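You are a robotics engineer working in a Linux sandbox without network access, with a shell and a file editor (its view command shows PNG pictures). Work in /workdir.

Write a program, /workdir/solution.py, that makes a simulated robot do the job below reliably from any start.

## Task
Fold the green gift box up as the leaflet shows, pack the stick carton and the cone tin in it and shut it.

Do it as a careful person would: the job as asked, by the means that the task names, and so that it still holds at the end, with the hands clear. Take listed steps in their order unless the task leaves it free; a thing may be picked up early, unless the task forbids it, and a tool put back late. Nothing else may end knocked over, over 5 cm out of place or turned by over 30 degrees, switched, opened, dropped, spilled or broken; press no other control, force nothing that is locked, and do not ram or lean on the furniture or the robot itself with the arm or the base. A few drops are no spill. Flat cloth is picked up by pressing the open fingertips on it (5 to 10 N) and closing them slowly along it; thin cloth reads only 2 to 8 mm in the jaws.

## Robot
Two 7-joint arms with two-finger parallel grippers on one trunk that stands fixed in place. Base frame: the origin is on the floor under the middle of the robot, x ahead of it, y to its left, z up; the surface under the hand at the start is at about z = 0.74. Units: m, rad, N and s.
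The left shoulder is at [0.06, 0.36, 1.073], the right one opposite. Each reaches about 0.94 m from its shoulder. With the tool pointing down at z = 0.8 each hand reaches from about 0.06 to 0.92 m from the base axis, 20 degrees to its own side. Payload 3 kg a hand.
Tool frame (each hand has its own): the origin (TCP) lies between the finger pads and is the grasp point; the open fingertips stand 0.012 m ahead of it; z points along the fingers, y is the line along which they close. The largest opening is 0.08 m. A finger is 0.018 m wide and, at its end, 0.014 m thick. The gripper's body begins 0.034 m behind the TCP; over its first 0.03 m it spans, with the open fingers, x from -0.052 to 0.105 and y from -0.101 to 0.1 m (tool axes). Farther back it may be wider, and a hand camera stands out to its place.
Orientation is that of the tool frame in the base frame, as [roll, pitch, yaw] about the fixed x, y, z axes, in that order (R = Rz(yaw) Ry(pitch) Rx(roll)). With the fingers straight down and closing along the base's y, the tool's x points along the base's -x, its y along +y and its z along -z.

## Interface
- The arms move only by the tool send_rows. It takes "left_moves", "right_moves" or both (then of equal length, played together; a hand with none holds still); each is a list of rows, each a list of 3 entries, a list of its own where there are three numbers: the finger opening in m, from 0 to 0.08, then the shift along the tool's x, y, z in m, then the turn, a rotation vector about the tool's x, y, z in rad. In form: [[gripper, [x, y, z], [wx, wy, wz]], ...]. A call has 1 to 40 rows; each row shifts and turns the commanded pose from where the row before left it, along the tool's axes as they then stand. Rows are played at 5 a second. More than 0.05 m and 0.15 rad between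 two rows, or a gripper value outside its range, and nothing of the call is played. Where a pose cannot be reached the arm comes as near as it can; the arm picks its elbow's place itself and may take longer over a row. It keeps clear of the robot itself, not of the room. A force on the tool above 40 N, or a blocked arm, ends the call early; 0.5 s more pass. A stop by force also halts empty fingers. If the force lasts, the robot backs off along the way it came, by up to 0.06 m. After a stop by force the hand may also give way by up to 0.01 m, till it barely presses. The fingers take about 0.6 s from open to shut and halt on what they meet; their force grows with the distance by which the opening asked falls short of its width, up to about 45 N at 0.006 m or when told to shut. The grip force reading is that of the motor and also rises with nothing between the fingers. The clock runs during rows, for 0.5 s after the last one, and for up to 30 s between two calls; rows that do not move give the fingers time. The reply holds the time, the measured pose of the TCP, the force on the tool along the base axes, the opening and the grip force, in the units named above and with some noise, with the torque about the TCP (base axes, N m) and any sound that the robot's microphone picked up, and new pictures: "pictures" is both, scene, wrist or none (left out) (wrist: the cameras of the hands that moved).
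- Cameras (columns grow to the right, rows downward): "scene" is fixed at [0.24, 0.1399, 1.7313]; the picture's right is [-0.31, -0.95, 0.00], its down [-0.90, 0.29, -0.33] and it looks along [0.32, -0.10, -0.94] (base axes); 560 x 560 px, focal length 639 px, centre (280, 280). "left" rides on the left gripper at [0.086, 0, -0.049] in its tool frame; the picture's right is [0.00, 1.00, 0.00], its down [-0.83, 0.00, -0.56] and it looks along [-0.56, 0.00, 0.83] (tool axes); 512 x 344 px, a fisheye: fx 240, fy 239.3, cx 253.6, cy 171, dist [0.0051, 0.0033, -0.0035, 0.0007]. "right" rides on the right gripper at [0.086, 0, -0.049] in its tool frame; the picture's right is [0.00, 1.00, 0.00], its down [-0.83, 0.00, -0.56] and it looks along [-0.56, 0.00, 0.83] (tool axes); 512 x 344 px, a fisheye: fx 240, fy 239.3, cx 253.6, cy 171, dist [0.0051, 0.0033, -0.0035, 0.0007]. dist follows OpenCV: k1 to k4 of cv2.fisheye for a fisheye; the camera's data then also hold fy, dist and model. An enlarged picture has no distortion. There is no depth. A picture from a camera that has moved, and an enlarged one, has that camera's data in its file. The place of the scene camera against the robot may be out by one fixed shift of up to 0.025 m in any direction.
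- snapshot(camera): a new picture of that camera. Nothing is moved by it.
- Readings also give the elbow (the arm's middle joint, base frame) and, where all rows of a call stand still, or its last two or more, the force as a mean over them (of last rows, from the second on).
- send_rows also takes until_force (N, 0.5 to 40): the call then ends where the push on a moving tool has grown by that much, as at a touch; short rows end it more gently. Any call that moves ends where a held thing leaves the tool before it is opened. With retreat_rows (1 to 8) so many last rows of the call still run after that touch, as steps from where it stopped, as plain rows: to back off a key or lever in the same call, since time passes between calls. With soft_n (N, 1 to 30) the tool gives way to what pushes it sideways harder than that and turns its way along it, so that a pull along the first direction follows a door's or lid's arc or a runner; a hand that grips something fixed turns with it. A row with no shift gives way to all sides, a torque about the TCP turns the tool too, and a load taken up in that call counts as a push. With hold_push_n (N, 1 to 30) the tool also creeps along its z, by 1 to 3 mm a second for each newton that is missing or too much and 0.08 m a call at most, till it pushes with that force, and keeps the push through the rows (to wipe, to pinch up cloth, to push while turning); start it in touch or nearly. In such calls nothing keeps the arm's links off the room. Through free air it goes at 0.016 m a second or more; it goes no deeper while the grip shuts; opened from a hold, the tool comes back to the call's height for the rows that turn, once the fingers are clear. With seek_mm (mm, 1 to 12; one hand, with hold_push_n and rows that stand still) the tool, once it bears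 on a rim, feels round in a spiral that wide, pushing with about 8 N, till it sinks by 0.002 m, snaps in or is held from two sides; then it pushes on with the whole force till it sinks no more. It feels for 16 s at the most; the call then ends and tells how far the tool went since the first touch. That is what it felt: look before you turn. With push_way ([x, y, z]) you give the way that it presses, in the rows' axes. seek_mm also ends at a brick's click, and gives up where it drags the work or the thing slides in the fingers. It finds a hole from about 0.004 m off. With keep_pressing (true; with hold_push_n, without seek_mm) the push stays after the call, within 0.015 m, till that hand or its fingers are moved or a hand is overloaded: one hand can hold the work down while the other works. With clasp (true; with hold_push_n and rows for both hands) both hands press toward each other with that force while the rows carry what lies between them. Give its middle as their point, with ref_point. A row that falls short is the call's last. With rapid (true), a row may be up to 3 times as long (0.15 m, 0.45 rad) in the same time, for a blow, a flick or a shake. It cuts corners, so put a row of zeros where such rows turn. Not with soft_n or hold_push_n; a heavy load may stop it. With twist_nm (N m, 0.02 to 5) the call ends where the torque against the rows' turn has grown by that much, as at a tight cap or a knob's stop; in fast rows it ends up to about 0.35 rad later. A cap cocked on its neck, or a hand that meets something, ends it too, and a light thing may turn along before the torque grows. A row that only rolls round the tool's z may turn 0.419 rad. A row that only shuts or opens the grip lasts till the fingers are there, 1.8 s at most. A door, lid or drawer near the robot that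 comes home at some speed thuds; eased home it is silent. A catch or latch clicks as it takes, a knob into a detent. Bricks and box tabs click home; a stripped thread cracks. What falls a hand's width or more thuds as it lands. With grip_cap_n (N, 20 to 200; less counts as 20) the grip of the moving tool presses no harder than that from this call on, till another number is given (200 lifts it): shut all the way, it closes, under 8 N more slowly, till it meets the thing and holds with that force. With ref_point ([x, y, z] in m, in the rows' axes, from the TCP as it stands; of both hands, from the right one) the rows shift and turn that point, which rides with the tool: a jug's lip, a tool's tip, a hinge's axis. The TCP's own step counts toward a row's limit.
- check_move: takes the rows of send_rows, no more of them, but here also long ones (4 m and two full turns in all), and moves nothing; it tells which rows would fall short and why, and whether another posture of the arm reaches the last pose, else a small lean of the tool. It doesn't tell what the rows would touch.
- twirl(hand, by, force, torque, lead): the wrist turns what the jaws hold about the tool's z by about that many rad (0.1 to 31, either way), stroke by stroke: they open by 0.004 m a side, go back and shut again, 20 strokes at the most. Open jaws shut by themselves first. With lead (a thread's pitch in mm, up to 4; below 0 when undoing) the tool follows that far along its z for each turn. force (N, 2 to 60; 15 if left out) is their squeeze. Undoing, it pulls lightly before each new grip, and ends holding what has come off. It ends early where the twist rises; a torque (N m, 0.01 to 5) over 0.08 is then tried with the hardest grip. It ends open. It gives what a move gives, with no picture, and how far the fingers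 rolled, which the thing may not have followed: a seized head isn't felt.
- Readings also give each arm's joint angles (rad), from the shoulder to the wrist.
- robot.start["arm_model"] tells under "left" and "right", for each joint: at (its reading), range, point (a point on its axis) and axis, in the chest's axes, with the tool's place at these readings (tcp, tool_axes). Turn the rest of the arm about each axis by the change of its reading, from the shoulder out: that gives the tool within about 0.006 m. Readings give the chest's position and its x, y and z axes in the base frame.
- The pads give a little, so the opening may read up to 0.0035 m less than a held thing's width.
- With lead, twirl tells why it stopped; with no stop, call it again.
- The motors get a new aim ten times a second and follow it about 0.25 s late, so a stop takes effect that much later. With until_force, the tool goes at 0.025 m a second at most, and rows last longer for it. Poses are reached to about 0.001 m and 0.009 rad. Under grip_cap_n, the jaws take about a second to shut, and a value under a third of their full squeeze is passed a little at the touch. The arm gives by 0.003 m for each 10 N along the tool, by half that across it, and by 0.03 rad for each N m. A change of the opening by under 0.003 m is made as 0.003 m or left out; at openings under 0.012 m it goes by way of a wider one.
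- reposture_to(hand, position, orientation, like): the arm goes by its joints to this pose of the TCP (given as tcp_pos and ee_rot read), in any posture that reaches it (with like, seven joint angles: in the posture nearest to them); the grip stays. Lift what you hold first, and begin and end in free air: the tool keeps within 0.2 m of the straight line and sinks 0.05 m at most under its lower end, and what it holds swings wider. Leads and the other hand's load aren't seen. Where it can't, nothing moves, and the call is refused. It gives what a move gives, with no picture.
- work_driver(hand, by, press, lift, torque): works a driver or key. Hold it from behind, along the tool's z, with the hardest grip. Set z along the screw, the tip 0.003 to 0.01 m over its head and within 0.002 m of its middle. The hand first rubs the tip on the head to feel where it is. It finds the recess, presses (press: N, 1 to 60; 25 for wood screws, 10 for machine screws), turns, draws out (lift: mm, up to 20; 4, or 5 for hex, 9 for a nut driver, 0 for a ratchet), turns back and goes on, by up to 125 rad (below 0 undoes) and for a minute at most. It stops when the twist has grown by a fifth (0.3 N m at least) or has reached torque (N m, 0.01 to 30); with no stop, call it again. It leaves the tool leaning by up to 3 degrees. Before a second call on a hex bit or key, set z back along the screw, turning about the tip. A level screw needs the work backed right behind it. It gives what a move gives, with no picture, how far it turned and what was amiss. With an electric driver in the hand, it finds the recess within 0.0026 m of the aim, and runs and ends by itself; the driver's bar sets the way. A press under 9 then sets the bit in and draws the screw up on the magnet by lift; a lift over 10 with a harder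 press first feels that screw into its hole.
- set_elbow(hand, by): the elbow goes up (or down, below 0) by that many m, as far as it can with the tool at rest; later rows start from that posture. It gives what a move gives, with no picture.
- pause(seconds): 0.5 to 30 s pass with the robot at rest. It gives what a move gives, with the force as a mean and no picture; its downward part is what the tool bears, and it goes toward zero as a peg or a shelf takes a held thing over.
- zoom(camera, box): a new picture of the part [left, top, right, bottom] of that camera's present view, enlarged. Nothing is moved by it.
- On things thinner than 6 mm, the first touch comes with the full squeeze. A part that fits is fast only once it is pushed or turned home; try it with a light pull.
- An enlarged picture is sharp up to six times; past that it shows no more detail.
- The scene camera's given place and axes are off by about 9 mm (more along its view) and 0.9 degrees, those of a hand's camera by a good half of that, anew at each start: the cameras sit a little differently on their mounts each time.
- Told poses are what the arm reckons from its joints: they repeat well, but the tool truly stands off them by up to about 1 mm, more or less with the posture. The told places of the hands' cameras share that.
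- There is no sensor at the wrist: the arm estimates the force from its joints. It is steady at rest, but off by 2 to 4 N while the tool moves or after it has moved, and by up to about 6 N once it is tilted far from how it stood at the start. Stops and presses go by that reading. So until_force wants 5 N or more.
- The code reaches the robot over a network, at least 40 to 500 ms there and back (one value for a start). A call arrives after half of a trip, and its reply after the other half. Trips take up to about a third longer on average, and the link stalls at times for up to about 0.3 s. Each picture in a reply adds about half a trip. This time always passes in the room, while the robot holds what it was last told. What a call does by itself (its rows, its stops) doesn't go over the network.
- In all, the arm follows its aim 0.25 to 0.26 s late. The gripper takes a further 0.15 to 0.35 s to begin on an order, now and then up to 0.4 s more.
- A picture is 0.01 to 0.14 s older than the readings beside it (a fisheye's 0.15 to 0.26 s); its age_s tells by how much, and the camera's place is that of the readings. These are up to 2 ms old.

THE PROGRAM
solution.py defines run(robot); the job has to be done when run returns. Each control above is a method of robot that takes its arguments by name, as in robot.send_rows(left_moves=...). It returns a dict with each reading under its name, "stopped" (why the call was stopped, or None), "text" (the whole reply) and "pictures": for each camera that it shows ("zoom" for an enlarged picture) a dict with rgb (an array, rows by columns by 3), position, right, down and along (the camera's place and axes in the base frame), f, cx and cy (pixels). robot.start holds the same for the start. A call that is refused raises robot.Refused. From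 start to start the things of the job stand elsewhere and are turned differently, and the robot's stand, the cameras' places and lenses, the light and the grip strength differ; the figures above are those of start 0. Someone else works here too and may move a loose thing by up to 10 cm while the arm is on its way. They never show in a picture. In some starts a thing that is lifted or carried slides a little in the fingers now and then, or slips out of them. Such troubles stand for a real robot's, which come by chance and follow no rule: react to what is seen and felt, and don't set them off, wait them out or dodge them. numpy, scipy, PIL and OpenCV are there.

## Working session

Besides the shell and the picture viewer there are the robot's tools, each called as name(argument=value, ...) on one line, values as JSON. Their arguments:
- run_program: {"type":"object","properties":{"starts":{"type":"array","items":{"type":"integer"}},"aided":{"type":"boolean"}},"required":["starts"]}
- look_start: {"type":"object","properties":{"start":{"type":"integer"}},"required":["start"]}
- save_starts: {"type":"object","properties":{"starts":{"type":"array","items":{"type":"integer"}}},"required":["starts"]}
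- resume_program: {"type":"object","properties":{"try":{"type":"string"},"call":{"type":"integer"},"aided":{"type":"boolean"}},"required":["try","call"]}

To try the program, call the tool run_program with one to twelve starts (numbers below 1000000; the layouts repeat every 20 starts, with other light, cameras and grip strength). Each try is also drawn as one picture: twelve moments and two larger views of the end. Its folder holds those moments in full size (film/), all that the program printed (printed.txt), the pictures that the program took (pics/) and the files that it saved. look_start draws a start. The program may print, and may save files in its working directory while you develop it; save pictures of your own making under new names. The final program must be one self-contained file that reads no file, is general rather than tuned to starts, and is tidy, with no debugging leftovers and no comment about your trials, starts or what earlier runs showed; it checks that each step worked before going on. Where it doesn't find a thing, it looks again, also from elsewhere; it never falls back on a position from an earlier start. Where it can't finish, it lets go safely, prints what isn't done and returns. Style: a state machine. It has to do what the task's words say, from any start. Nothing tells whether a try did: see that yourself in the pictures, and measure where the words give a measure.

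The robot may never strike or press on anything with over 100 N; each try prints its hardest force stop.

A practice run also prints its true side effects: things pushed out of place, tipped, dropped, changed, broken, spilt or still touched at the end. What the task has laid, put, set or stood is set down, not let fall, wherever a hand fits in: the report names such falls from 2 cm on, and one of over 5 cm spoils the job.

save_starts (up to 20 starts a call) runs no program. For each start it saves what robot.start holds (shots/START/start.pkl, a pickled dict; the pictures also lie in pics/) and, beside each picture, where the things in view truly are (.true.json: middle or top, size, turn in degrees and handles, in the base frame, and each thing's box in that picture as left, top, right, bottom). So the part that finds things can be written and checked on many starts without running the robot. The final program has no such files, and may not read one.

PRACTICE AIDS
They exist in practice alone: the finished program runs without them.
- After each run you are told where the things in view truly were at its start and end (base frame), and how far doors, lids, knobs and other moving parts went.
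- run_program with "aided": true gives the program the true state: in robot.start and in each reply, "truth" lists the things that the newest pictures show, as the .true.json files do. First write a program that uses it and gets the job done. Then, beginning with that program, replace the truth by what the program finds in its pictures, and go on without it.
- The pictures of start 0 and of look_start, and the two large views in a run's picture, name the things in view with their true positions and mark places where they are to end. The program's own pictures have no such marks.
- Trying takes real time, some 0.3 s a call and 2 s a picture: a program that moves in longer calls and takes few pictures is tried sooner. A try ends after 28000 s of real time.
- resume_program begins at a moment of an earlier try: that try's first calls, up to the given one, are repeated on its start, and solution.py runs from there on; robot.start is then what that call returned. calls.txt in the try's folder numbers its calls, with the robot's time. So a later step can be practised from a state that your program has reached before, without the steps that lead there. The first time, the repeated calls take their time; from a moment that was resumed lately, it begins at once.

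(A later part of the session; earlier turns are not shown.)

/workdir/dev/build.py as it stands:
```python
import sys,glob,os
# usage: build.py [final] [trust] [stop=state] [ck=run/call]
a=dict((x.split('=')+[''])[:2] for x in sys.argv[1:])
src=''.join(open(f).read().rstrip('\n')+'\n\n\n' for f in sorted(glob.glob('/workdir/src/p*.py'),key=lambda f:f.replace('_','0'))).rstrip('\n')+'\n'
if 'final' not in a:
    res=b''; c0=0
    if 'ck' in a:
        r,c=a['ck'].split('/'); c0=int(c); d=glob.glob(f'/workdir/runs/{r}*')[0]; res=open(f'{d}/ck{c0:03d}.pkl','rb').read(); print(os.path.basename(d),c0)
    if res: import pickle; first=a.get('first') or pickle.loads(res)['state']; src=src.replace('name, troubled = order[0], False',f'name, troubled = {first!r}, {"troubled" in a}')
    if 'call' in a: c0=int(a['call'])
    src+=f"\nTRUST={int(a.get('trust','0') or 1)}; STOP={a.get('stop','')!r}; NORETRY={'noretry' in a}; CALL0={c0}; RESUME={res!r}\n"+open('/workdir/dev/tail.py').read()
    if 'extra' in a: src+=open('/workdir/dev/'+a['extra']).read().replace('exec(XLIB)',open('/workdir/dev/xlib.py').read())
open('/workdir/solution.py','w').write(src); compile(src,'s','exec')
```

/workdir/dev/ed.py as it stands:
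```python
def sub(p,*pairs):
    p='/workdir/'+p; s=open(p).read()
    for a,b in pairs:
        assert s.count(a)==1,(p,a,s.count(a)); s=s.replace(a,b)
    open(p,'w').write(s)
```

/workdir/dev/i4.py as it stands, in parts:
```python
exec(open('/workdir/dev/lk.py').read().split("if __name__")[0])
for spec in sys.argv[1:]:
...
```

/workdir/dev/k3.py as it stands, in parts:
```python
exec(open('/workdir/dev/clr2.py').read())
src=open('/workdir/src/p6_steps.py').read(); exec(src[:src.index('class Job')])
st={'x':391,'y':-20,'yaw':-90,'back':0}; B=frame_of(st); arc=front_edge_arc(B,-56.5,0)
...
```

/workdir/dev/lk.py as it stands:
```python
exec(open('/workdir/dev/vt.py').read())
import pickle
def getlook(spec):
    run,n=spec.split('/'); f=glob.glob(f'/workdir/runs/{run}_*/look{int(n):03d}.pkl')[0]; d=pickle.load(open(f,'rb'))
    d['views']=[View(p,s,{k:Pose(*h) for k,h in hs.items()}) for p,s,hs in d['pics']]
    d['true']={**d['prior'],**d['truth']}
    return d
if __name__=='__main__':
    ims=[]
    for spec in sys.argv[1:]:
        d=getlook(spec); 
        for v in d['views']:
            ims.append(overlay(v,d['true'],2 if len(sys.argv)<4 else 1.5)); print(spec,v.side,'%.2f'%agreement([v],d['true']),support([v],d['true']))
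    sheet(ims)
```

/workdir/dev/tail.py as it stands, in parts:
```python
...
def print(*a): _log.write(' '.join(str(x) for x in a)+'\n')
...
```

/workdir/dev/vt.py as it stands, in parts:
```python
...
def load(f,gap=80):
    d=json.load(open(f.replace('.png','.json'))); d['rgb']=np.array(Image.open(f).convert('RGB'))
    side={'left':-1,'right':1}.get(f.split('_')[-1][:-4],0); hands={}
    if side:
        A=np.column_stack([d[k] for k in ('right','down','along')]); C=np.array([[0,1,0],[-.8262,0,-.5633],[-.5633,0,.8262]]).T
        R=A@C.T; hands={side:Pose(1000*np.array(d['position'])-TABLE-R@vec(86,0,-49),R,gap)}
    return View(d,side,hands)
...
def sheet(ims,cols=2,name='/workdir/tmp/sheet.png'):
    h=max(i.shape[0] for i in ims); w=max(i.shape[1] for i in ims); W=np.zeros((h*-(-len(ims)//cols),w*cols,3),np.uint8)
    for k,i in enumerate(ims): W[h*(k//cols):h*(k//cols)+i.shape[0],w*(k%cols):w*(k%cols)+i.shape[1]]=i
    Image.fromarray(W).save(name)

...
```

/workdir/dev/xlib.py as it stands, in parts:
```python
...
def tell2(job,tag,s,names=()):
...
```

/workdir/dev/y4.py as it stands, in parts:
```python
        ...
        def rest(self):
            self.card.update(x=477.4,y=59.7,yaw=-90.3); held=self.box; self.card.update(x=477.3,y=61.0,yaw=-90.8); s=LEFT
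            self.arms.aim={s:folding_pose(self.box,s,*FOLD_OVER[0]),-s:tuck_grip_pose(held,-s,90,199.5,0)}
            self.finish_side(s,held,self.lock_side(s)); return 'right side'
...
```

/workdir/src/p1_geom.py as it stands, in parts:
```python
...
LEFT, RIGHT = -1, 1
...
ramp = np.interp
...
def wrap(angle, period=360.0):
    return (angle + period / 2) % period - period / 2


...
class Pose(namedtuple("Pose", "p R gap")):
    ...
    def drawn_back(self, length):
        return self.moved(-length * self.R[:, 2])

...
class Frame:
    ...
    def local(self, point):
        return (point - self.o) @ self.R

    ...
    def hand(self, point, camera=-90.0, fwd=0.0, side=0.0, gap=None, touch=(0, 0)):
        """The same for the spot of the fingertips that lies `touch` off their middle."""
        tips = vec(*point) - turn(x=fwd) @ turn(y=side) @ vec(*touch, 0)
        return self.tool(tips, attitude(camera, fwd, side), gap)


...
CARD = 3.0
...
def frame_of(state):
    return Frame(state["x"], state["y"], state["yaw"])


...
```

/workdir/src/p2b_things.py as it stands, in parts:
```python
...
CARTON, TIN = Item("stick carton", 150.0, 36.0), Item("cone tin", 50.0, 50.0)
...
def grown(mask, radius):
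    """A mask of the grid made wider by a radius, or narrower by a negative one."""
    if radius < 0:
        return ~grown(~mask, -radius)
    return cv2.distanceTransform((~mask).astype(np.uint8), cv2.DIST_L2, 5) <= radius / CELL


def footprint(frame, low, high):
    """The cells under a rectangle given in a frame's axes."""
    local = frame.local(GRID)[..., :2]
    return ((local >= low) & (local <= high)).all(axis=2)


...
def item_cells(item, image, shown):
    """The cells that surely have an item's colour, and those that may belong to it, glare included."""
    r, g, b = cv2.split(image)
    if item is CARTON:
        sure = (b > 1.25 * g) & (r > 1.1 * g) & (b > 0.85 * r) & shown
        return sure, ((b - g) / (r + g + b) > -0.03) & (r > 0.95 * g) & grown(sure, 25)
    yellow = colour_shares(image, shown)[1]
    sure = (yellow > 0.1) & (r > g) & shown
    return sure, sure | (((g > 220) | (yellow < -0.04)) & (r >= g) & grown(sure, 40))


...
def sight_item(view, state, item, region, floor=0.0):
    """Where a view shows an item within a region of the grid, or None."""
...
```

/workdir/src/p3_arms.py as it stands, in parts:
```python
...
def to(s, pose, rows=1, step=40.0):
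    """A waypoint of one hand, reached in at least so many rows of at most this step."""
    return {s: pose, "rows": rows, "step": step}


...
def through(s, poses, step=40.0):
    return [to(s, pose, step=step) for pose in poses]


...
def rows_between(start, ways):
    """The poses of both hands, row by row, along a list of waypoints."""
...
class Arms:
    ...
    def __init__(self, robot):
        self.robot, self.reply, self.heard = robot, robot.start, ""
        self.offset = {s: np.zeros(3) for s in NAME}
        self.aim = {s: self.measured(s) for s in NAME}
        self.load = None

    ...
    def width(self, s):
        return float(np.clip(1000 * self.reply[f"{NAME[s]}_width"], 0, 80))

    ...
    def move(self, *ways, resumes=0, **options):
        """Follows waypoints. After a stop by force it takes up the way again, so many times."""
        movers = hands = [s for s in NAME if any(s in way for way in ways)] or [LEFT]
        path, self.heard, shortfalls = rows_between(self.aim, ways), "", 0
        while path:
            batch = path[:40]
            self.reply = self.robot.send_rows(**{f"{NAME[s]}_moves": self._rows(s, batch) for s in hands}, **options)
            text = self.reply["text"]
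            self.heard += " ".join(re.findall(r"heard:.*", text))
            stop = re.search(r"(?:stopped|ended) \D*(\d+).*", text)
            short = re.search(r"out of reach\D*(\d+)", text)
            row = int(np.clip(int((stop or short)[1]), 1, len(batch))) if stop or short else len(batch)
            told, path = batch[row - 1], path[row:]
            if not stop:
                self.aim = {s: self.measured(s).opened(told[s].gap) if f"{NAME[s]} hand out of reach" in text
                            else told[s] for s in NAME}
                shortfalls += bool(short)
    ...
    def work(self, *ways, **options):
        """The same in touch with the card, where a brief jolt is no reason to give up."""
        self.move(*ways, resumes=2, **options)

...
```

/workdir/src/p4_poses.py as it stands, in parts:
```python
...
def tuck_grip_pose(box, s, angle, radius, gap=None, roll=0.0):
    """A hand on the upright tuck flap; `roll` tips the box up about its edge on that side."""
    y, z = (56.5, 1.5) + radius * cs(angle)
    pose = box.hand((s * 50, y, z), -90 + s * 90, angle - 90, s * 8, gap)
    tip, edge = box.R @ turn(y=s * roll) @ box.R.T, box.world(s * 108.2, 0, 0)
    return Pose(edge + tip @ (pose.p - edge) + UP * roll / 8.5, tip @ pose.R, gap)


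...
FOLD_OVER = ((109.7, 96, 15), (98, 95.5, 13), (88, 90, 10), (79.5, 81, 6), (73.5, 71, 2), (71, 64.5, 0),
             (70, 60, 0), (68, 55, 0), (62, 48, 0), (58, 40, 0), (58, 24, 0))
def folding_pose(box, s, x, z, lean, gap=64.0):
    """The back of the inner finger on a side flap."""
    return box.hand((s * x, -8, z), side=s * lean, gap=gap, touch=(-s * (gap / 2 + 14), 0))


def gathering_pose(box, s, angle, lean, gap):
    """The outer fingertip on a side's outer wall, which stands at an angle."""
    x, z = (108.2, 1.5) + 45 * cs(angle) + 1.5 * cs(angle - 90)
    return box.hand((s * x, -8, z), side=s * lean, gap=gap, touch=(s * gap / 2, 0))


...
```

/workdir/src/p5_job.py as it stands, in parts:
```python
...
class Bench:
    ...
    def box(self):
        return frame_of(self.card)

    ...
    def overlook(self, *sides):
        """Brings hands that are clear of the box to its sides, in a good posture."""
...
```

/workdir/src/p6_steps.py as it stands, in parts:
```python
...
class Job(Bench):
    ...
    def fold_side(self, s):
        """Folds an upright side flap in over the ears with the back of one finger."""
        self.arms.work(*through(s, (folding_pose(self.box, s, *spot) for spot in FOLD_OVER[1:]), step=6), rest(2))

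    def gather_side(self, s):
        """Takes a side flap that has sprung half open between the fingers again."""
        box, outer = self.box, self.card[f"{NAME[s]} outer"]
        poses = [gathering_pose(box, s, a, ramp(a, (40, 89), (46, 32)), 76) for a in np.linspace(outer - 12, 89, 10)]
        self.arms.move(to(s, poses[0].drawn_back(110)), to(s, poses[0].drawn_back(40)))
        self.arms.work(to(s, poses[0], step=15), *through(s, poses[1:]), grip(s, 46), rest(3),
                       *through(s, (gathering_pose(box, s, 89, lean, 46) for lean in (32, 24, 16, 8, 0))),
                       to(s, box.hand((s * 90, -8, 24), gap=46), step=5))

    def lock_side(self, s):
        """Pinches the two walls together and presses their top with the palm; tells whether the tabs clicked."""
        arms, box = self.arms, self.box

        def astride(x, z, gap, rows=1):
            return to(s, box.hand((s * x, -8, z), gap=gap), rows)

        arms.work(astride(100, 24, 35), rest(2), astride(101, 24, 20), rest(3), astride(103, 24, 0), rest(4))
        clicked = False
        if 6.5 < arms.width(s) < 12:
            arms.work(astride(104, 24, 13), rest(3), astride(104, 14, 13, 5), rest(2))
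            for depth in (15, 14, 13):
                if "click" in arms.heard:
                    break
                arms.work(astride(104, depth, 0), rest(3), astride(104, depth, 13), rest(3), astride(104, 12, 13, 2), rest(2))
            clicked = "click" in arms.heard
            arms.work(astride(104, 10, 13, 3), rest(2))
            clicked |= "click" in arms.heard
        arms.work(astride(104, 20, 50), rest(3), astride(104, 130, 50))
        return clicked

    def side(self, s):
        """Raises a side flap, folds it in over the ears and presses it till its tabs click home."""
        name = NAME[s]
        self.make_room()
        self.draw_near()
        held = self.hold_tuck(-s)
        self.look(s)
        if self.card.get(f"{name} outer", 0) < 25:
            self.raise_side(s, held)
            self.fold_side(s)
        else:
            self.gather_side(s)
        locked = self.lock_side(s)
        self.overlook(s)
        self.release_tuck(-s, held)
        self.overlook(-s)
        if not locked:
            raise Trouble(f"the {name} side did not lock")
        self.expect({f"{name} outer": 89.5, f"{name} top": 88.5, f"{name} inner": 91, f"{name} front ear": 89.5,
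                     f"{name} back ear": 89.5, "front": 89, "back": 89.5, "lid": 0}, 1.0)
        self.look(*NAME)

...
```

```bash
cd /workdir && ls runs/094_start7/pics | grep png | awk -F_ '$1>215 && $1<262' | tr '\n' ' '; sed -n '/^#18[0-9] /p;/^#19[0-2] /p' runs/094_start2/moves.txt | sed 's/ j\[[^]]*\]//g' | cut -c1-200; grep -n "look #181" runs/094_start2/log.txt; sed -n '/^#3[5-9] /p;/^#4[0-4] /p;/^#5[0-4] /p' runs/094_start2/moves.txt | cut -c1-240
```

```text
223_left.png 224_right.png 226_left.png 235_left.png 236_right.png 238_left.png 243_right.png 247_left.png 248_right.png 250_left.png 251_right.png 253_left.png 254_right.png 257_left.png 258_right.png 260_scene.png 261_left.png #180 422s hold_tuck:1092 l [534. 112. 213.] e[ 0.7 -0.3  3.4] F[-1.  0.  6.] w2.7 r [ 472. -193.  222.] e[ 0.1 -0.1  0.3] F[-0.  1.  0.] w79.7
#182 425s raise_side:1522 l [534. 112. 213.] e[ 0.7 -0.3  3.4] F[-1.  0.  5.] w2.7 r [ 485. -213.  108.] e[ 0.1 -0.2  0.5] F[-0. -0.  1.] w0.0
#184 439s raise_side:1523 l [534. 112. 213.] e[0.3 0.2 3.2] F[-1.  3.  6.] w2.7 r [474. -98.  96.] e[-0.3  0.4  0.6] F[-1. -0. -0.] w64.3
#185 444s fold_side:1532 l [534. 112. 213.] e[0.3 0.1 3.2] F[-1.  3.  7.] w2.7 r [473. -45.  36.] e[0.1 0.5 0.1] F[0. 1. 2.] w64.5
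#186 447s lock_side:1550 l [534. 112. 213.] e[ 0.2 -0.4  3.3] F[-0.  1.  6.] w2.7 r [473. -44.  36.] e[ 0.4 -0.3  2.1] F[-1.  0.  4.] w13.3
#187 449s lock_side:1561 l [534. 112. 213.] e[ 0.2 -0.5  3.2] F[-1.  2.  6.] w2.7 r [473. -45. 142.] e[-0.2 -0.1 -0.1] F[-0.  0. -1.] w50.2
#188 452s overlook:1009 l [534. 112. 213.] e[ 0.2 -0.5  3.2] F[-2.  2.  6.] w2.7 r [ 474. -193.  222.] e[ 0.2 -0.5  0.6] F[-1.  0.  0.] w80.0
#190 457s release_tuck:1099 l [486. 261. 282.] e[-0.4 -0.3  0.2] F[-0.  2. -1.] w80.0 r [ 474. -193.  222.] e[-0.1 -0.2 -0.1] F[-1.  1.  1.] w80.0
#191 459s overlook:1009 l [463. 312. 222.] e[-0.3  0.5 -0.3] F[-1.  0. -1.] w80.0 r [ 474. -193.  222.] e[-0.1  0.1 -0.1] F[-0.  0.  1.] w80.0
44:  look #181 422s ag 0.96 at [478.9  59.4 -88.8] cpu 0.2 err [-0.2  0.5] 0.4 
#35 72s align:1334 l [665.  -3. 102.] e[ 0.  -0.3  0.6] F[-2.  1. -0.] w0.0 j[ 0.4  0.8  0.1  1.5 -0.1  0.8 -0.8] r [321. -52. 102.] e[-1.1 -0.  -0.3] F[-1.  1.  0.] w0.0 j[ 0.6  0.1  0.3  2.7 -0.1  0.4 -0.8]
#38 74s align:1340 l [665.  -3.  24.] e[ 0.2 -0.2  0.5] F[ 0.  1. -0.] w0.0 j[ 0.4  0.9  0.1  1.5 -0.1  0.7 -0.8] r [321. -52.  24.] e[-0.8 -1.  -0.3] F[1. 0. 0.] w0.0 j[ 0.7  0.4  0.1  2.7 -0.3  0.1 -0.6]
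#39 76s touch_table:1046 l [665.  -3.   9.] e[-0.1  0.1  2.9] F[-4.  3.  6.] w0.0 j[ 0.4  0.9  0.1  1.5 -0.1  0.7 -0.8] r [321. -52.   9.] e[-0.3 -0.2  3.1] F[-1. -3.  9.] w0.0 j[ 0.7  0.4  0.1  2.6 -0.3  0.1 -0.6]
#42 92s align:1343 l [522. 151. 142.] e[0.2 0.2 0.6] F[-1.  1. -0.] w0.0 j[ 0.7  0.2 -0.2  2.4  0.1  0.6  0.4] r [ 522. -191.  142.] e[ 1.   0.1 -0.1] F[-1. -0. -0.] w0.0 j[-0.4  0.2  0.8  2.4 -0.3  0.6 -2.6]
#51 108s align:1340 l [528. 173.  24.] e[-0.   0.  -0.2] F[-0.  1. -0.] w0.0 j[ 0.1  0.5  0.2  2.3 -0.4  0.3  0.6] r [ 517. -174.   24.] e[ 0.6 -0.3  0.2] F[0. 0. 0.] w0.0 j[ 0.   0.5  0.3  2.4 -0.4  0.3  0.7]
#53 112s touch_table:1046 l [528. 173.   9.] e[0.2 0.7 3. ] F[-2.  4.  7.] w0.0 j[ 0.1  0.5  0.2  2.3 -0.4  0.3  0.6] r [ 517. -174.    9.] e[-0.1  0.1  3.2] F[-1.  1.  8.] w0.0 j[ 0.   0.5  0.3  2.3 -0.5  0.3  0.8]
#54 116s align:1343 l [522. 151. 142.] e[-0.3 -0.7 -0.6] F[-0.  1. -1.] w0.0 j[ 0.   0.2  0.4  2.4 -0.1  0.6  0.5] r [ 522. -191.  142.] e[ 0.9 -0.1  0.3] F[-0.  1.  2.] w0.0 j[-0.2  0.2  0.5  2.4 -0.2  0.6  0.5]
```

```bash
cd /workdir && cat dev/xlib.py; cat dev/y3.py | head -30; python3 - <<'E'
from PIL import Image
fs=['094_start7/pics/238_left.png','094_start7/pics/243_right.png','094_start7/pics/226_left.png','094_start7/pics/236_right.png']
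W=Image.new('RGB',(1024,688))
for i,f in enumerate(fs): W.paste(Image.open('runs/'+f),(512*(i%2),344*(i//2)))
W.save('tmp/sheet.png')
E
```

```text
def tell(job,tag,s=None,cam=None):
    spy=job.arms.robot; spy.T={}; spy.snapshot(camera=cam or 'scene'); t=true_card(spy.T); a=job.arms; B=job.box
    o=f'[{tag}] {spy.t:.0f}s '+' '.join(f"{NAME[h][0]}: e{a.lag(h)@B.R} F{(vec(*a.reply[NAME[h]+'_force'])@B.R).round()} w{a.width(h):.1f}" for h in ([s] if s else NAME))
    o+=' | '+' '.join(f'{_short(k)}={v:.1f}' for k,v in t.items() if k in PANELS and abs(v)>1.5)
    if 'x' in t: o+=f" box {B.local(frame_of(t).o)[:2]} {wrap(t['yaw']-B.yaw):.1f}"
    print(o); return t
def run(robot):
    job=Job(robot)
    try: experiment(job,job.arms)
    except Exception: print(traceback.format_exc()[-700:])
def tell2(job,tag,s,names=()):
    spy=job.arms.robot; spy.T={}
    for c in ('scene',NAME[-s],NAME[s]): spy.snapshot(camera=c)
    t=true_card(spy.T); a=job.arms; B=job.box
    o=f'[{tag}] #{spy.n} '+' '.join(f"{NAME[h][0]}: e{a.lag(h)@B.R} F{(vec(*a.reply[NAME[h]+'_force'])@B.R).round()} w{a.width(h):.1f}" for h in NAME)
    o+=' | '+' '.join(f'{_short(k)}={v:.1f}' for k,v in t.items() if k in PANELS and abs(v)>1.5 and not k.startswith(NAME[-s]))
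    b=spy.T.get('green gift box')
    if b: o+=f" box {B.local(1000*vec(*b['centre'])-TABLE)} yaw {wrap(b['yaw']-B.yaw):.1f} tilt {b.get('tilt',0):.1f}"
    for n in names:
        if n in spy.T: o+=f" {_short(n)}{B.local(1000*vec(*spy.T[n]['centre'])-TABLE)}"
    try:
        o1,o2,o3=(t[f'{NAME[s]} {k}'] for k in ('outer','top','inner'))
        if o2>20: o+=f' tab {vec(108.2,1.5)+61.2*cs(o1)+6.7*cs(o1+o2)+62*cs(o1+o2+o3)}'
    except KeyError: pass
    print(o); return t
exec(XLIB)
def experiment(job,arms):
    job.card.update(x=477.4,y=59.7,yaw=-90.3); held=job.box; job.card.update(x=477.3,y=61.0,yaw=-90.8); box=job.box; s=LEFT
    def holder(radius, roll=0.0): return {-s: tuck_grip_pose(held, -s, 90, radius, 0, roll)}
    A=lambda x,z,gap: box.hand((s*x,-8,z),gap=gap); T=lambda tag: tell2(job,tag,s)
    arms.aim={s:A(101,24,20),**holder(199.5)}
    arms.work(to(s, A(103, 24, 0)), rest(4)); T('pinched')
    arms.work(to(s, A(104, 24, 10)), rest(5)); T('g10')
    arms.work(to(s,A(104,17,10),4),rest(2)); T('17')
    arms.work(to(s,A(104,14,10),3),rest(2)); T('14')
    arms.work(to(s,A(104,11,10),3),rest(2)); T('11')
```

View /workdir/tmp/sheet.png

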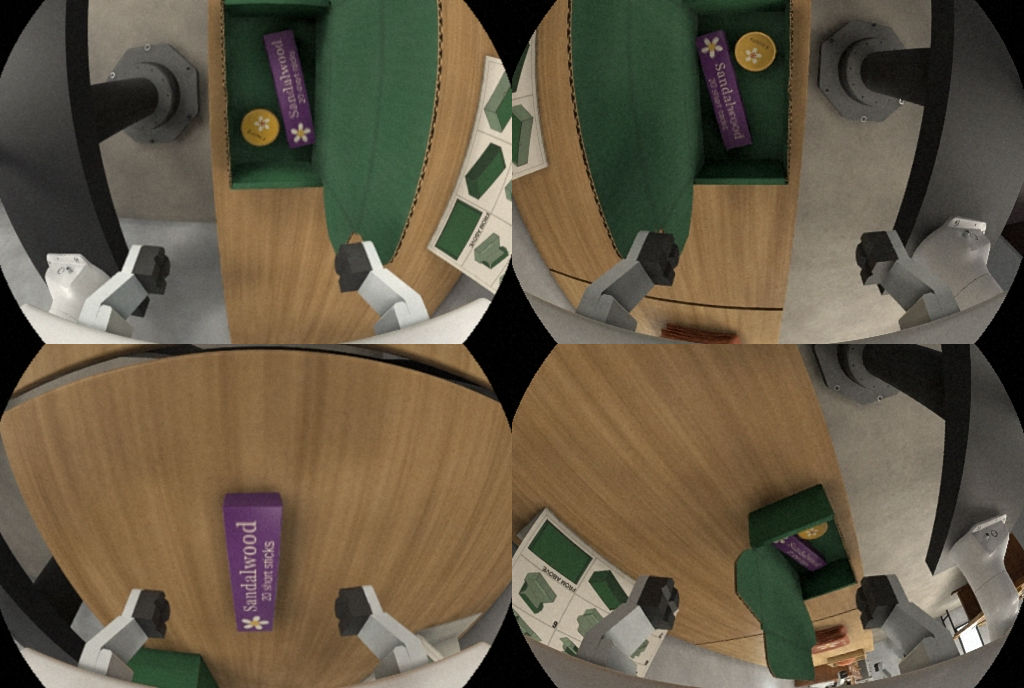

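```bash
cd /workdir && cat > dev/i5.py <<'E'
exec(open('/workdir/dev/items.py').read())
def inbox(run,ck,pics,T):
    st=pickle.load(open(f'/workdir/runs/{run}/ck{ck:03d}.pkl','rb'))['card']; box=frame_of(st)
    for p in pics:
        v=load(glob.glob(f'/workdir/runs/{run}/pics/{p}_[lr]*.png')[0])
        for item,t in zip((TIN,CARTON),T):
            s=sight_item(v,st,item,footprint(box,(-105,-58),(105,58)),CARD)
            builtins.print(run,p,item.name,s and (s.whole,s.frame.o[:2]-t,box.local(s.frame.o)[:2],round(wrap(s.frame.yaw-box.yaw,180))))
inbox('094_start7',199,(238,243),((465,14),(502,63)))
inbox('093_start0',223,sys.argv[1:],((464,14),(501,61)))
E
export OMP_NUM_THREADS=1; ls runs/093_start0/pics | grep png | awk -F_ '$1>255 && $1<285' | tr '\n' ' '; python3 dev/i5.py | head -2
python3 - <<'E'
exec(open('dev/ed.py').read())
sub('src/p2b_things.py',("sure | (((g > 220) | (yellow < -0.04)) & (r >= g) & grown(sure, 40))","sure | (((g > 220) | (yellow < -0.04) & (g > b + 10)) & (r >= g) & grown(sure, 40))"))
E
python3 dev/i5.py
```

```text
259_left.png 260_right.png 262_left.png 267_right.png 271_scene.png 272_left.png 273_right.png 277_left.png 278_right.png 281_left.png 094_start7 238 cone tin None
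094_start7 238 stick carton (np.True_, array([-0.14, -2.2 ]), array([-0.99, 19.65]), 13)
094_start7 238 cone tin (np.True_, array([ 0. , -2.9]), array([ 47.56, -18.71]), -2)
094_start7 238 stick carton (np.True_, array([-0.14, -2.2 ]), array([-0.99, 19.65]), 13)
094_start7 243 cone tin (np.True_, array([0.3, 2.5]), array([ 42.18, -18.25]), -2)
094_start7 243 stick carton (np.True_, array([0.64, 2.54]), array([-5.7 , 20.57]), 13)
```

```bash
cd /workdir && export OMP_NUM_THREADS=1; python3 dev/i5.py 262 267 | tail -4; python3 - <<'E'
exec(open('/workdir/dev/lk.py').read().split("if __name__")[0])
d=getlook('094_start2'.replace('_start2','')+'/181') if 0 else pickle.load(open('/workdir/runs/094_start2/look181.pkl','rb'))
print({k:round(float(v),1) for k,v in d['prior'].items() if isinstance(k,str)}); print(d['truth'])
E
sed -i 's#glob.glob(f./workdir/runs/{run}_\*/#glob.glob(f'"'"'/workdir/runs/{run}*/#' dev/lk.py; grep -n "glob" dev/lk.py
cat > dev/z1.py <<'E'
exec(XLIB)
def experiment(job,arms):
    job.card.update(x=478.3,y=59.1,yaw=-89.2); held=job.box; job.card.update(x=478.9,y=59.4,yaw=-88.8); box=job.box; s=RIGHT
    def holder(radius, roll=0.0): return {-s: tuck_grip_pose(held, -s, 90, radius, 0, roll)}
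    A=lambda x,z,gap: box.hand((s*x,-8,z),gap=gap); T=lambda tag: tell2(job,tag,s)
    arms.aim={s:folding_pose(box,s,*FOLD_OVER[0]),**holder(199.5)}
    T('up')
    job.fold_side(s); T('folded')
    arms.work(to(s,A(100,24,35)),rest(2)); T('35')
    arms.work(to(s,A(101,24,20)),rest(3)); T('20')
    arms.work(to(s, A(103, 24, 0)), rest(4)); T('pinched')
    for z in (28,32):
        arms.work(to(s, A(103, 24, 20)), rest(2), to(s, A(103, z, 20)), rest(2)); T('open')
        arms.work(to(s, A(103, z, 0)), rest(4)); T(f'pinched {z}')
E
python3 dev/build.py ck=094_start2/175 call=184 extra=z1.py
```

```text
093_start0 262 cone tin (np.True_, array([-2.6,  0.9]), array([ 43.03, -22.59]), -5)
093_start0 262 stick carton (np.True_, array([-3.35,  0.53]), array([-0.1 , 17.77]), 13)
093_start0 267 cone tin None
093_start0 267 stick carton (np.True_, array([1.89, 3.06]), array([-2.14, 23.22]), 12)
{'x': 478.3, 'y': 59.1, 'yaw': -89.2, 'back': 89.5, 'front': 88.4, 'left front ear': 89.5, 'right front ear': 76.6, 'lid': 0.5, 'left back ear': 89.5, 'right back ear': 69.6, 'left outer': 89.1, 'left top': 88.5, 'left inner': 91.0}
{'tuck': 0.3, 'lid': 1.0, 'left wing': 0.1, 'left top': 90.1, 'right wing': 0.1, 'back': 88.9, 'left back ear': 89.5, 'left inner': 89.3, 'left outer': 89.5, 'left front ear': 89.5, 'front': 88.1, 'right inner': 0.7, 'x': np.float64(478.39283571375734), 'y': np.float64(59.202852643910916), 'yaw': np.float64(-89.16788836653377)}
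4:    run,n=spec.split('/'); f=glob.glob(f'/workdir/runs/{run}*/look{int(n):03d}.pkl')[0]; d=pickle.load(open(f,'rb'))
094_start2 175
```

resume_program(try="094_start2", call=184, aided=true)

```text
start 2: the program ran to its end; ended at 468 s after 35 calls; force stops 4, the hardest at 40 N; side effects: gift mailer flap is still touched; gift mailer right side is still touched; gift mailer right inner is still touched; picture: runs/095_start2/film.png
truly, at the start (base frame, m): green gift box middle [0.5, 0.033, 0.741], turned 140.0 degrees; stick carton middle [0.448, 0.418, 0.749], turned -41.0 degrees; green gift box inside top [0.497, 0.03, 0.743], turned 140.0 degrees; cone tin middle [0.503, -0.359, 0.749], turned 111.0 degrees; green gift box left lid wing middle [0.48, -0.176, 0.741], turned to 0.0 degrees (shut 90.0, open 0.0); green gift box left back ear middle [0.544, -0.116, 0.741], turned to 0.0 degrees (shut 90.0, open 0.0); green gift box left inner wall middle [0.658, -0.099, 0.741], turned to 0.0 degrees (shut 90.0, open 0.0); green gift box left wall top middle [0.632, -0.078, 0.741], turned to 0.0 degrees (shut 90.0, open 0.0); green gift box left outer wall middle [0.606, -0.056, 0.741], turned to -0.0 degrees (shut 90.0, open 0.0); green gift box right front ear middle [0.455, 0.183, 0.741], turned to -0.0 degrees (shut 90.0, open 0.0); green gift box front wall middle [0.556, 0.1, 0.741], turned to 0.0 degrees (shut 90.0, open 0.0); leaflet middle [0.832, 0.093, 0.873], turned -90.0 degrees; green gift box lid middle [0.389, -0.099, 0.741], turned to -0.0 degrees (shut 90.0, open 0.0); green gift box back wall middle [0.444, -0.033, 0.741], turned to -0.0 degrees (shut 90.0, open 0.0); green gift box tuck flap middle [0.337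, -0.161, 0.741], turned to -0.0 degrees (shut 90.0, open 0.0); green gift box left front ear middle [0.655, 0.016, 0.741], turned to -0.0 degrees (shut 90.0, open 0.0)
truly, at the end (base frame, m): green gift box middle [0.479, 0.06, 0.742], turned -90.0 degrees; green gift box inside top [0.483, 0.06, 0.743], turned -90.0 degrees; cone tin middle [0.503, -0.359, 0.749], turned 111.0 degrees; green gift box right inner wall middle [0.48, -0.041, 0.774], turned to 99.6 degrees (shut 90.0, open 0.0); green gift box right outer wall middle [0.48, -0.048, 0.772], turned to 90.1 degrees (shut 90.0, open 0.0); green gift box right wall top middle [0.48, -0.044, 0.803], turned to 80.7 degrees (shut 90.0, open 0.0); green gift box right front ear middle [0.448, -0.045, 0.771], turned to 89.7 degrees (shut 90.0, open 0.0); green gift box right back ear middle [0.512, -0.044, 0.771], turned to 89.7 degrees (shut 90.0, open 0.0); green gift box tuck flap middle [0.535, 0.061, 0.939], turned to -0.7 degrees (shut 90.0, open 0.0); green gift box lid middle [0.536, 0.061, 0.857], turned to 1.4 degrees (shut 90.0, open 0.0); green gift box front wall middle [0.422, 0.06, 0.772], turned to 89.2 degrees (shut 90.0, open 0.0); green gift box left lid wing middle [0.535, 0.18, 0.858], turned to 0.1 degrees (shut 90.0, open 0.0); green gift box back wall middle [0.536, 0.061, 0.772], turned to 89.2 degrees (shut 90.0, open 0.0); green gift box left wall top middle [0.478, 0.166, 0.803], turned to 90.0 degrees (shut 90.0, open 0.0); green gift box left back ear middle [0.51, 0.166, 0.771], turned to 89.5 degrees (shut 90.0, open 0.0); green gift box left inner wall middle [0.479, 0.162, 0.773], turned to 89.3 degrees (shut 90.0, open 0.0)
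truly, parts that move: green gift box left lid wing turns from 90 (shut) to 0 (open) degrees: 0 at the start, 0 to 0.2 on the way, 0.1 at the end; green gift box left back ear turns from 90 (shut) to 0 (open) degrees: 0 at the start, -22.5 to 89.8 on the way, 89.5 at the end; green gift box left inner wall turns from 90 (shut) to 0 (open) degrees: 0 at the start, 0 to 108.8 on the way, 89.3 at the end; green gift box left wall top turns from 90 (shut) to 0 (open) degrees: 0 at the start, -0.5 to 98.8 on the way, 90 at the end; green gift box left outer wall turns from 90 (shut) to 0 (open) degrees: -0 at the start, -0 to 90.3 on the way, 89.5 at the end; green gift box right front ear turns from 90 (shut) to 0 (open) degrees: -0 at the start, -52.1 to 90 on the way, 89.7 at the end; green gift box front wall turns from 90 (shut) to 0 (open) degrees: 0 at the start, -0.1 to 152.9 on the way, 89.2 at the end; green gift box lid turns from 90 (shut) to 0 (open) degrees: -0 at the start, -0.6 to 2.8 on the way, 1.4 at the end
```

```bash
cd /workdir; cut -c1-300 runs/095_start2/log.txt; python3 - <<'E'
from PIL import Image
import glob
fs=sorted(glob.glob('runs/095_start2/pics/*.png')); print([f.split('/')[-1] for f in fs])
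fs=[f for f in fs if 'scene' not in f][-14:-2]
W=Image.new('RGB',(512*3,344*4))
for i,f in enumerate(fs): W.paste(Image.open(f),(512*(i%3),344*(i//3)))
W.save('tmp/sheet.png')
E
```

```text
[up] #187 l: e[-0.   0.6  3.4] F[-3. -1.  6.] w2.7 r: e[-0.5 -0.2  0.6] F[ 0. -1. -0.] w64.3 | ri=3.4 rt=5.6 ro=87.3 rfe=89.2 rbe=89.3 front=88.1 back=88.9 box [-0.6 -1.9  2. ] yaw -0.2 tilt 0.0
[folded] #191 l: e[0.1 0.6 3.4] F[-3. -1.  7.] w2.7 r: e[-0.7 -0.   0.9] F[-2.  1.  2.] w64.6 | ro=90.2 ri=43.4 rt=99.2 rfe=89.7 rbe=89.7 front=88.2 back=88.9 box [-0.6 -1.9  1. ] yaw -0.2 tilt 0.0 tab [63.9 12.2]
[35] #195 l: e[0.9 0.2 3.2] F[-1. -1.  7.] w2.7 r: e[-0.3  0.2 -0.2] F[-3.  1. -1.] w34.9 | ro=89.7 ri=55.0 rfe=89.5 rt=98.5 rbe=89.5 front=88.2 back=88.9 box [ 0.4 -0.9  2. ] yaw -0.2 tilt 0.0 tab [73.9  6.4]
[20] #199 l: e[1.1 0.3 3.2] F[-0. -1.  7.] w2.7 r: e[-0.6  0.8  0.1] F[-4.  0. -1.] w22.5 | ri=64.8 ro=89.0 rfe=89.4 rt=96.4 front=88.2 back=88.9 box [ 1.4 -0.9  2. ] yaw -0.2 tilt 0.0 tab [81.6  3.7]
[pinched] #203 l: e[0.8 0.3 3.1] F[-1.  0.  6.] w2.7 r: e[ 0.7 -0.   2. ] F[ 1. -3.  3.] w12.8 | ri=109.5 ro=90.4 rfe=90.0 rt=68.8 front=88.2 back=89.0 box [ 0.4 -0.9  1. ] yaw -0.2 tilt 0.0 tab [100.1   3.1]
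[open] #207 l: e[0.7 0.4 3.1] F[-1.  1.  7.] w2.7 r: e[-0.1  0.4  0.1] F[-1. -1.  0.] w20.2 | ri=99.6 ro=89.6 rt=79.6 rfe=89.5 front=87.9 back=88.7 rbe=89.5 box [ 0.4 -0.9  1. ] yaw -0.2 tilt 0.0 tab [100.7   2. ]
  NOTE #208 460s send_rows heard: click, click
[pinched 28] #211 l: e[0.2 0.2 3.1] F[-3. -0.  7.] w2.7 r: e[1.5 0.8 0.1] F[2. 0. 0.] w9.3 | ri=100.0 ro=90.0 rt=80.4 rfe=89.6 rbe=89.6 lid=1.6 front=89.0 back=89.0 box [-0.6  0.1  2. ] yaw -1.2 tilt 0.0 tab [102.    1.8]
[open] #215 l: e[0.2 0.1 3.1] F[-4. -0.  7.] w2.7 r: e[-0.2  0.1  0. ] F[-1.  1. -1.] w20.3 | ri=98.7 ro=89.6 rt=80.5 rfe=89.5 rbe=89.5 front=89.1 back=89.2 box [-0.6  0.1  2. ] yaw -1.2 tilt 0.0 tab [100.7   1.9]
[pinched 32] #219 l: e[0.1 0.2 3.1] F[-4. -1.  7.] w2.7 r: e[1.1 0.3 0.1] F[ 1.  1. -0.] w9.3 | ri=99.6 ro=90.1 rt=80.7 rfe=89.7 rbe=89.7 front=89.2 back=89.2 box [-0.6  0.1  2. ] yaw -1.2 tilt 0.0 tab [101.9   1.8]
['223_scene.png', '224_left.png', '225_right.png', '227_scene.png', '228_left.png', '229_right.png', '231_scene.png', '232_left.png', '233_right.png', '235_scene.png', '236_left.png', '237_right.png', '239_scene.png', '240_left.png', '241_right.png', '243_scene.png', '244_left.png', '245_right.png', '247_scene.png', '248_left.png', '249_right.png', '251_scene.png', '252_left.png', '253_right.png', '255_scene.png', '256_left.png', '257_right.png']
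```

```bash
cd /workdir && python3 - <<'E'
exec(open('dev/ed.py').read())
sub('src/p3_arms.py',('self.robot, self.reply, self.heard = robot, robot.start, ""','self.robot, self.reply, self.clicks = robot, robot.start, 0'),
('path, self.heard, shortfalls = rows_between(self.aim, ways), "", 0','path, shortfalls = rows_between(self.aim, ways), 0'),
('''self.heard += " ".join(re.findall(r"heard:.*", text))''','''self.clicks += "".join(re.findall(r"heard:.*", text)).count("click")'''))
s=open('src/p6_steps.py').read()
a=s.index('    def gather_side('); b=s.index('    def side(self')
s=s[:a]+'''    def gather_side(self, s):
        """Takes a side flap that has sprung half open between the fingers again."""
        box = self.box
        poses = [gathering_pose(box, s, a, ramp(a, (40, 89), (46, 34))) for a in np.linspace(36, 89, 12)]
        self.arms.move(to(s, poses[0].drawn_back(150)), to(s, poses[0].drawn_back(100)))
        self.arms.work(to(s, poses[0], step=10), *through(s, poses[1:]), rest(2),
                       *through(s, (gathering_pose(box, s, 89, lean) for lean in (28, 21, 14, 7, 0))),
                       to(s, box.hand((s * 90, -8, 24)), step=5))

    def lock_side(self, s):
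        """Pinches the two walls together and presses their top with the palm; tells whether the tabs clicked."""
        arms, box, clicks = self.arms, self.box, self.arms.clicks

        def astride(x, z, gap, rows=1):
            return to(s, box.hand((s * x, -8, z), gap=gap), rows)

        arms.work(astride(100, 24, 35), rest(2), astride(101, 24, 20), rest(3), astride(103, 24, 0), rest(4))
        for depth in (None, 15, None, 14, 13):
            if arms.clicks > clicks or arms.width(s) < 6:
                break
            if depth is None:
                for _ in range(3):
                    if arms.width(s) > 10.5 or arms.aim[s].p[2] < 30:
                        wide = arms.width(s) + 8
                        arms.work(astride(103, 24, wide), rest(2), astride(103, 28, wide), rest(2), astride(103, 28, 0), rest(4))
            else:
                arms.work(astride(104, depth, 0), rest(3))
            if arms.width(s) < 12:
                arms.work(astride(104, depth or 24, 13), rest(3), astride(104, 12 if depth else 14, 13, 2 if depth else 5), rest(2))
        if 6 < arms.width(s) < 14:
            arms.work(astride(104, arms.aim[s].p[2] - 12, 13), rest(3), to(s, box.hand((s * 104, -8, 10)), step=2), rest(2))
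        arms.work(astride(104, 20, 50), rest(3), astride(104, 130, 50))
        return arms.clicks > clicks

'''+s[b:]
open('src/p6_steps.py','w').write(s)
E
python3 - <<'E'
s=open('/workdir/src/p6_steps.py').read()
a=s.index('    def lock_side('); b=s.index('    def side(self')
s=s[:a]+'''    def lock_side(self, s):
        """Pinches the two walls together and presses their top with the palm; tells whether the tabs clicked."""
        arms, box, clicks = self.arms, self.box, self.arms.clicks

        def astride(x, z, gap, rows=1):
            return to(s, box.hand((s * x, -8, z), gap=gap), rows)

        def squeeze():
            wide = arms.width(s) + 8
            arms.work(astride(103, 24, wide), rest(2), astride(103, 28, wide), rest(2), astride(103, 28, 0), rest(4))

        def press(depth):
            arms.work(astride(104, 24, 13), rest(3), astride(104, depth, 13, 6), rest(2))

        def press_pinched(depth):
            arms.work(astride(104, depth, 0), rest(3), astride(104, depth, 13), rest(3), astride(104, 12, 13, 2), rest(2))

        arms.work(astride(100, 24, 35), rest(2), astride(101, 24, 20), rest(3), astride(103, 24, 0), rest(4))
        for attempt in range(4):
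            if attempt or arms.width(s) > 10.5:
                squeeze()
            if 6 < arms.width(s) < 12:
                press(14)
                for depth in (15, 13.5):
                    if arms.clicks == clicks:
                        press_pinched(depth)
            if arms.clicks > clicks:
                arms.work(astride(104, 10, 13, 3), rest(2))
                break
        arms.work(astride(104, 20, 50), rest(3), astride(104, 130, 50))
        return arms.clicks > clicks

'''+s[b:]
open('/workdir/src/p6_steps.py','w').write(s)
exec(open('/workdir/dev/ed.py').read())
sub('/workdir/src/p4_poses.py',("def gathering_pose(box, s, angle, lean, gap):","def gathering_pose(box, s, angle, lean, gap=48.0):"))
E
cat > dev/z2.py <<'E'
exec(XLIB)
def experiment(job,arms):
    job.card.update(x=478.3,y=59.1,yaw=-89.2); held=job.box; job.card.update(x=478.9,y=59.4,yaw=-88.8); box=job.box; s=RIGHT
    def holder(radius, roll=0.0): return {-s: tuck_grip_pose(held, -s, 90, radius, 0, roll)}
    A=lambda x,z,gap: box.hand((s*x,-8,z),gap=gap); T=lambda tag: tell2(job,tag,s)
    arms.aim={s:folding_pose(box,s,*FOLD_OVER[0]),**holder(199.5)}
    arms.work(*through(s,(folding_pose(box,s,*p) for p in FOLD_OVER[1:6]),step=6),to(s,folding_pose(box,s,71,160,0),step=15))
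    job.overlook(s); T('half')
    job.gather_side(s); T('gathered')
    arms.work(to(s,A(100,24,35)),rest(2),to(s,A(101,24,20)),rest(3)); T('20')
    arms.work(to(s,A(104,24,50)),rest(3),to(s,A(104,130,50))); job.overlook(s); T('sprung')
    job.gather_side(s); T('gathered')
    print(job.lock_side(s)); T('locked')
E
python3 dev/build.py ck=094_start2/175 call=184 extra=z2.py
```

```text
094_start2 175Traceback (most recent call last):
  File "<stdin>", line 38, in <module>
  File "<string>", line 2, in sub
FileNotFoundError: [Errno 2] No such file or directory: '/workdir//workdir/src/p4_poses.py'
```

resume_program(try="094_start2", call=184, aided=true)

```text
start 2: the program ran to its end; ended at 449 s after 6 calls; force stops 0; side effects: gift mailer flap is still touched; picture: runs/096_start2/film.png
truly, at the start (base frame, m): green gift box middle [0.5, 0.033, 0.741], turned 140.0 degrees; stick carton middle [0.448, 0.418, 0.749], turned -41.0 degrees; green gift box inside top [0.497, 0.03, 0.743], turned 140.0 degrees; cone tin middle [0.503, -0.359, 0.749], turned 111.0 degrees; green gift box left lid wing middle [0.48, -0.176, 0.741], turned to 0.0 degrees (shut 90.0, open 0.0); green gift box left back ear middle [0.544, -0.116, 0.741], turned to 0.0 degrees (shut 90.0, open 0.0); green gift box left inner wall middle [0.658, -0.099, 0.741], turned to 0.0 degrees (shut 90.0, open 0.0); green gift box left wall top middle [0.632, -0.078, 0.741], turned to 0.0 degrees (shut 90.0, open 0.0); green gift box left outer wall middle [0.606, -0.056, 0.741], turned to -0.0 degrees (shut 90.0, open 0.0); green gift box right front ear middle [0.455, 0.183, 0.741], turned to -0.0 degrees (shut 90.0, open 0.0); green gift box front wall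 middle [0.556, 0.1, 0.741], turned to 0.0 degrees (shut 90.0, open 0.0); leaflet middle [0.832, 0.093, 0.873], turned -90.0 degrees; green gift box lid middle [0.389, -0.099, 0.741], turned to -0.0 degrees (shut 90.0, open 0.0); green gift box back wall middle [0.444, -0.033, 0.741], turned to -0.0 degrees (shut 90.0, open 0.0); green gift box tuck flap middle [0.337, -0.161, 0.741], turned to -0.0 degrees (shut 90.0, open 0.0); green gift box left front ear middle [0.655, 0.016, 0.741], turned to -0.0 degrees (shut 90.0, open 0.0)
truly, at the end (base frame, m): green gift box middle [0.477, 0.06, 0.742], turned -89.0 degrees; stick carton middle [0.447, 0.465, 0.749], turned 0.0 degrees; green gift box inside top [0.481, 0.06, 0.743], turned -89.0 degrees; cone tin middle [0.503, -0.359, 0.749], turned 111.0 degrees; green gift box tuck flap middle [0.536, 0.061, 0.939], turned to 0.3 degrees (shut 90.0, open 0.0); green gift box lid middle [0.535, 0.061, 0.857], turned to 0.8 degrees (shut 90.0, open 0.0); green gift box left lid wing middle [0.534, 0.18, 0.858], turned to 0.1 degrees (shut 90.0, open 0.0); green gift box right inner wall middle [0.479, -0.093, 0.823], turned to 1.2 degrees (shut 90.0, open 0.0); green gift box left wall top middle [0.476, 0.165, 0.803], turned to 90.0 degrees (shut 90.0, open 0.0); green gift box right lid wing middle [0.537, -0.059, 0.858], turned to 0.1 degrees (shut 90.0, open 0.0); green gift box back wall middle [0.534, 0.061, 0.772], turned to 88.9 degrees (shut 90.0, open 0.0); green gift box left inner wall middle [0.476, 0.161, 0.773], turned to 89.3 degrees (shut 90.0, open 0.0); green gift box right wall top middle [0.479, -0.09, 0.79], turned to 35.2 degrees (shut 90.0, open 0.0); green gift box left outer wall middle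 [0.476, 0.169, 0.772], turned to 89.5 degrees (shut 90.0, open 0.0); green gift box left front ear middle [0.444, 0.165, 0.772], turned to 89.5 degrees (shut 90.0, open 0.0); green gift box front wall middle [0.42, 0.059, 0.772], turned to 88.2 degrees (shut 90.0, open 0.0)
truly, parts that move: green gift box left lid wing turns from 90 (shut) to 0 (open) degrees: 0 at the start, 0 to 0.1 on the way, 0.1 at the end; green gift box left back ear turns from 90 (shut) to 0 (open) degrees: 0 at the start, 0 to 0 on the way, 0 at the end; green gift box left inner wall turns from 90 (shut) to 0 (open) degrees: 0 at the start, 0 to 89.3 on the way, 89.3 at the end; green gift box left wall top turns from 90 (shut) to 0 (open) degrees: 0 at the start, 0 to 90 on the way, 90 at the end; green gift box left outer wall turns from 90 (shut) to 0 (open) degrees: -0 at the start, -0 to 89.5 on the way, 89.5 at the end; green gift box right front ear turns from 90 (shut) to 0 (open) degrees: -0 at the start, -0 to 89.2 on the way, 85.2 at the end; green gift box front wall turns from 90 (shut) to 0 (open) degrees: 0 at the start, 0 to 88.2 on the way, 88.2 at the end; green gift box lid turns from 90 (shut) to 0 (open) degrees: -0 at the start, -0 to 0.8 on the way, 0.8 at the end
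```

```bash
cd /workdir; cut -c1-260 runs/096_start2/log.txt
```

```text
[half] #190 l: e[0.2 0.6 3.4] F[-3. -1.  7.] w2.7 r: e[-0.3 -0.   0.3] F[-0.  1. -0.] w80.0 | back=88.9 rt=35.2 front=88.2 ro=47.7 rfe=85.2 box [-0.6 -1.9  2. ] yaw -0.2 tilt 0.0 tab [156.6 115.1]
Traceback (most recent call last):
  File "solution.py", line 1893, in run
    try: experiment(job,job.arms)
         ~~~~~~~~~~^^^^^^^^^^^^^^
  File "solution.py", line 1918, in experiment
    job.gather_side(s); T('gathered')
    ~~~~~~~~~~~~~~~^^^
  File "solution.py", line 1537, in gather_side
    poses = [gathering_pose(box, s, a, ramp(a, (40, 89), (46, 34))) for a in np.linspace(36, 89, 12)]
             ~~~~~~~~~~~~~~^^^^^^^^^^^^^^^^^^^^^^^^^^^^^^^^^^^^^^^^
TypeError: gathering_pose() missing 1 required positional argument: 'gap'
```

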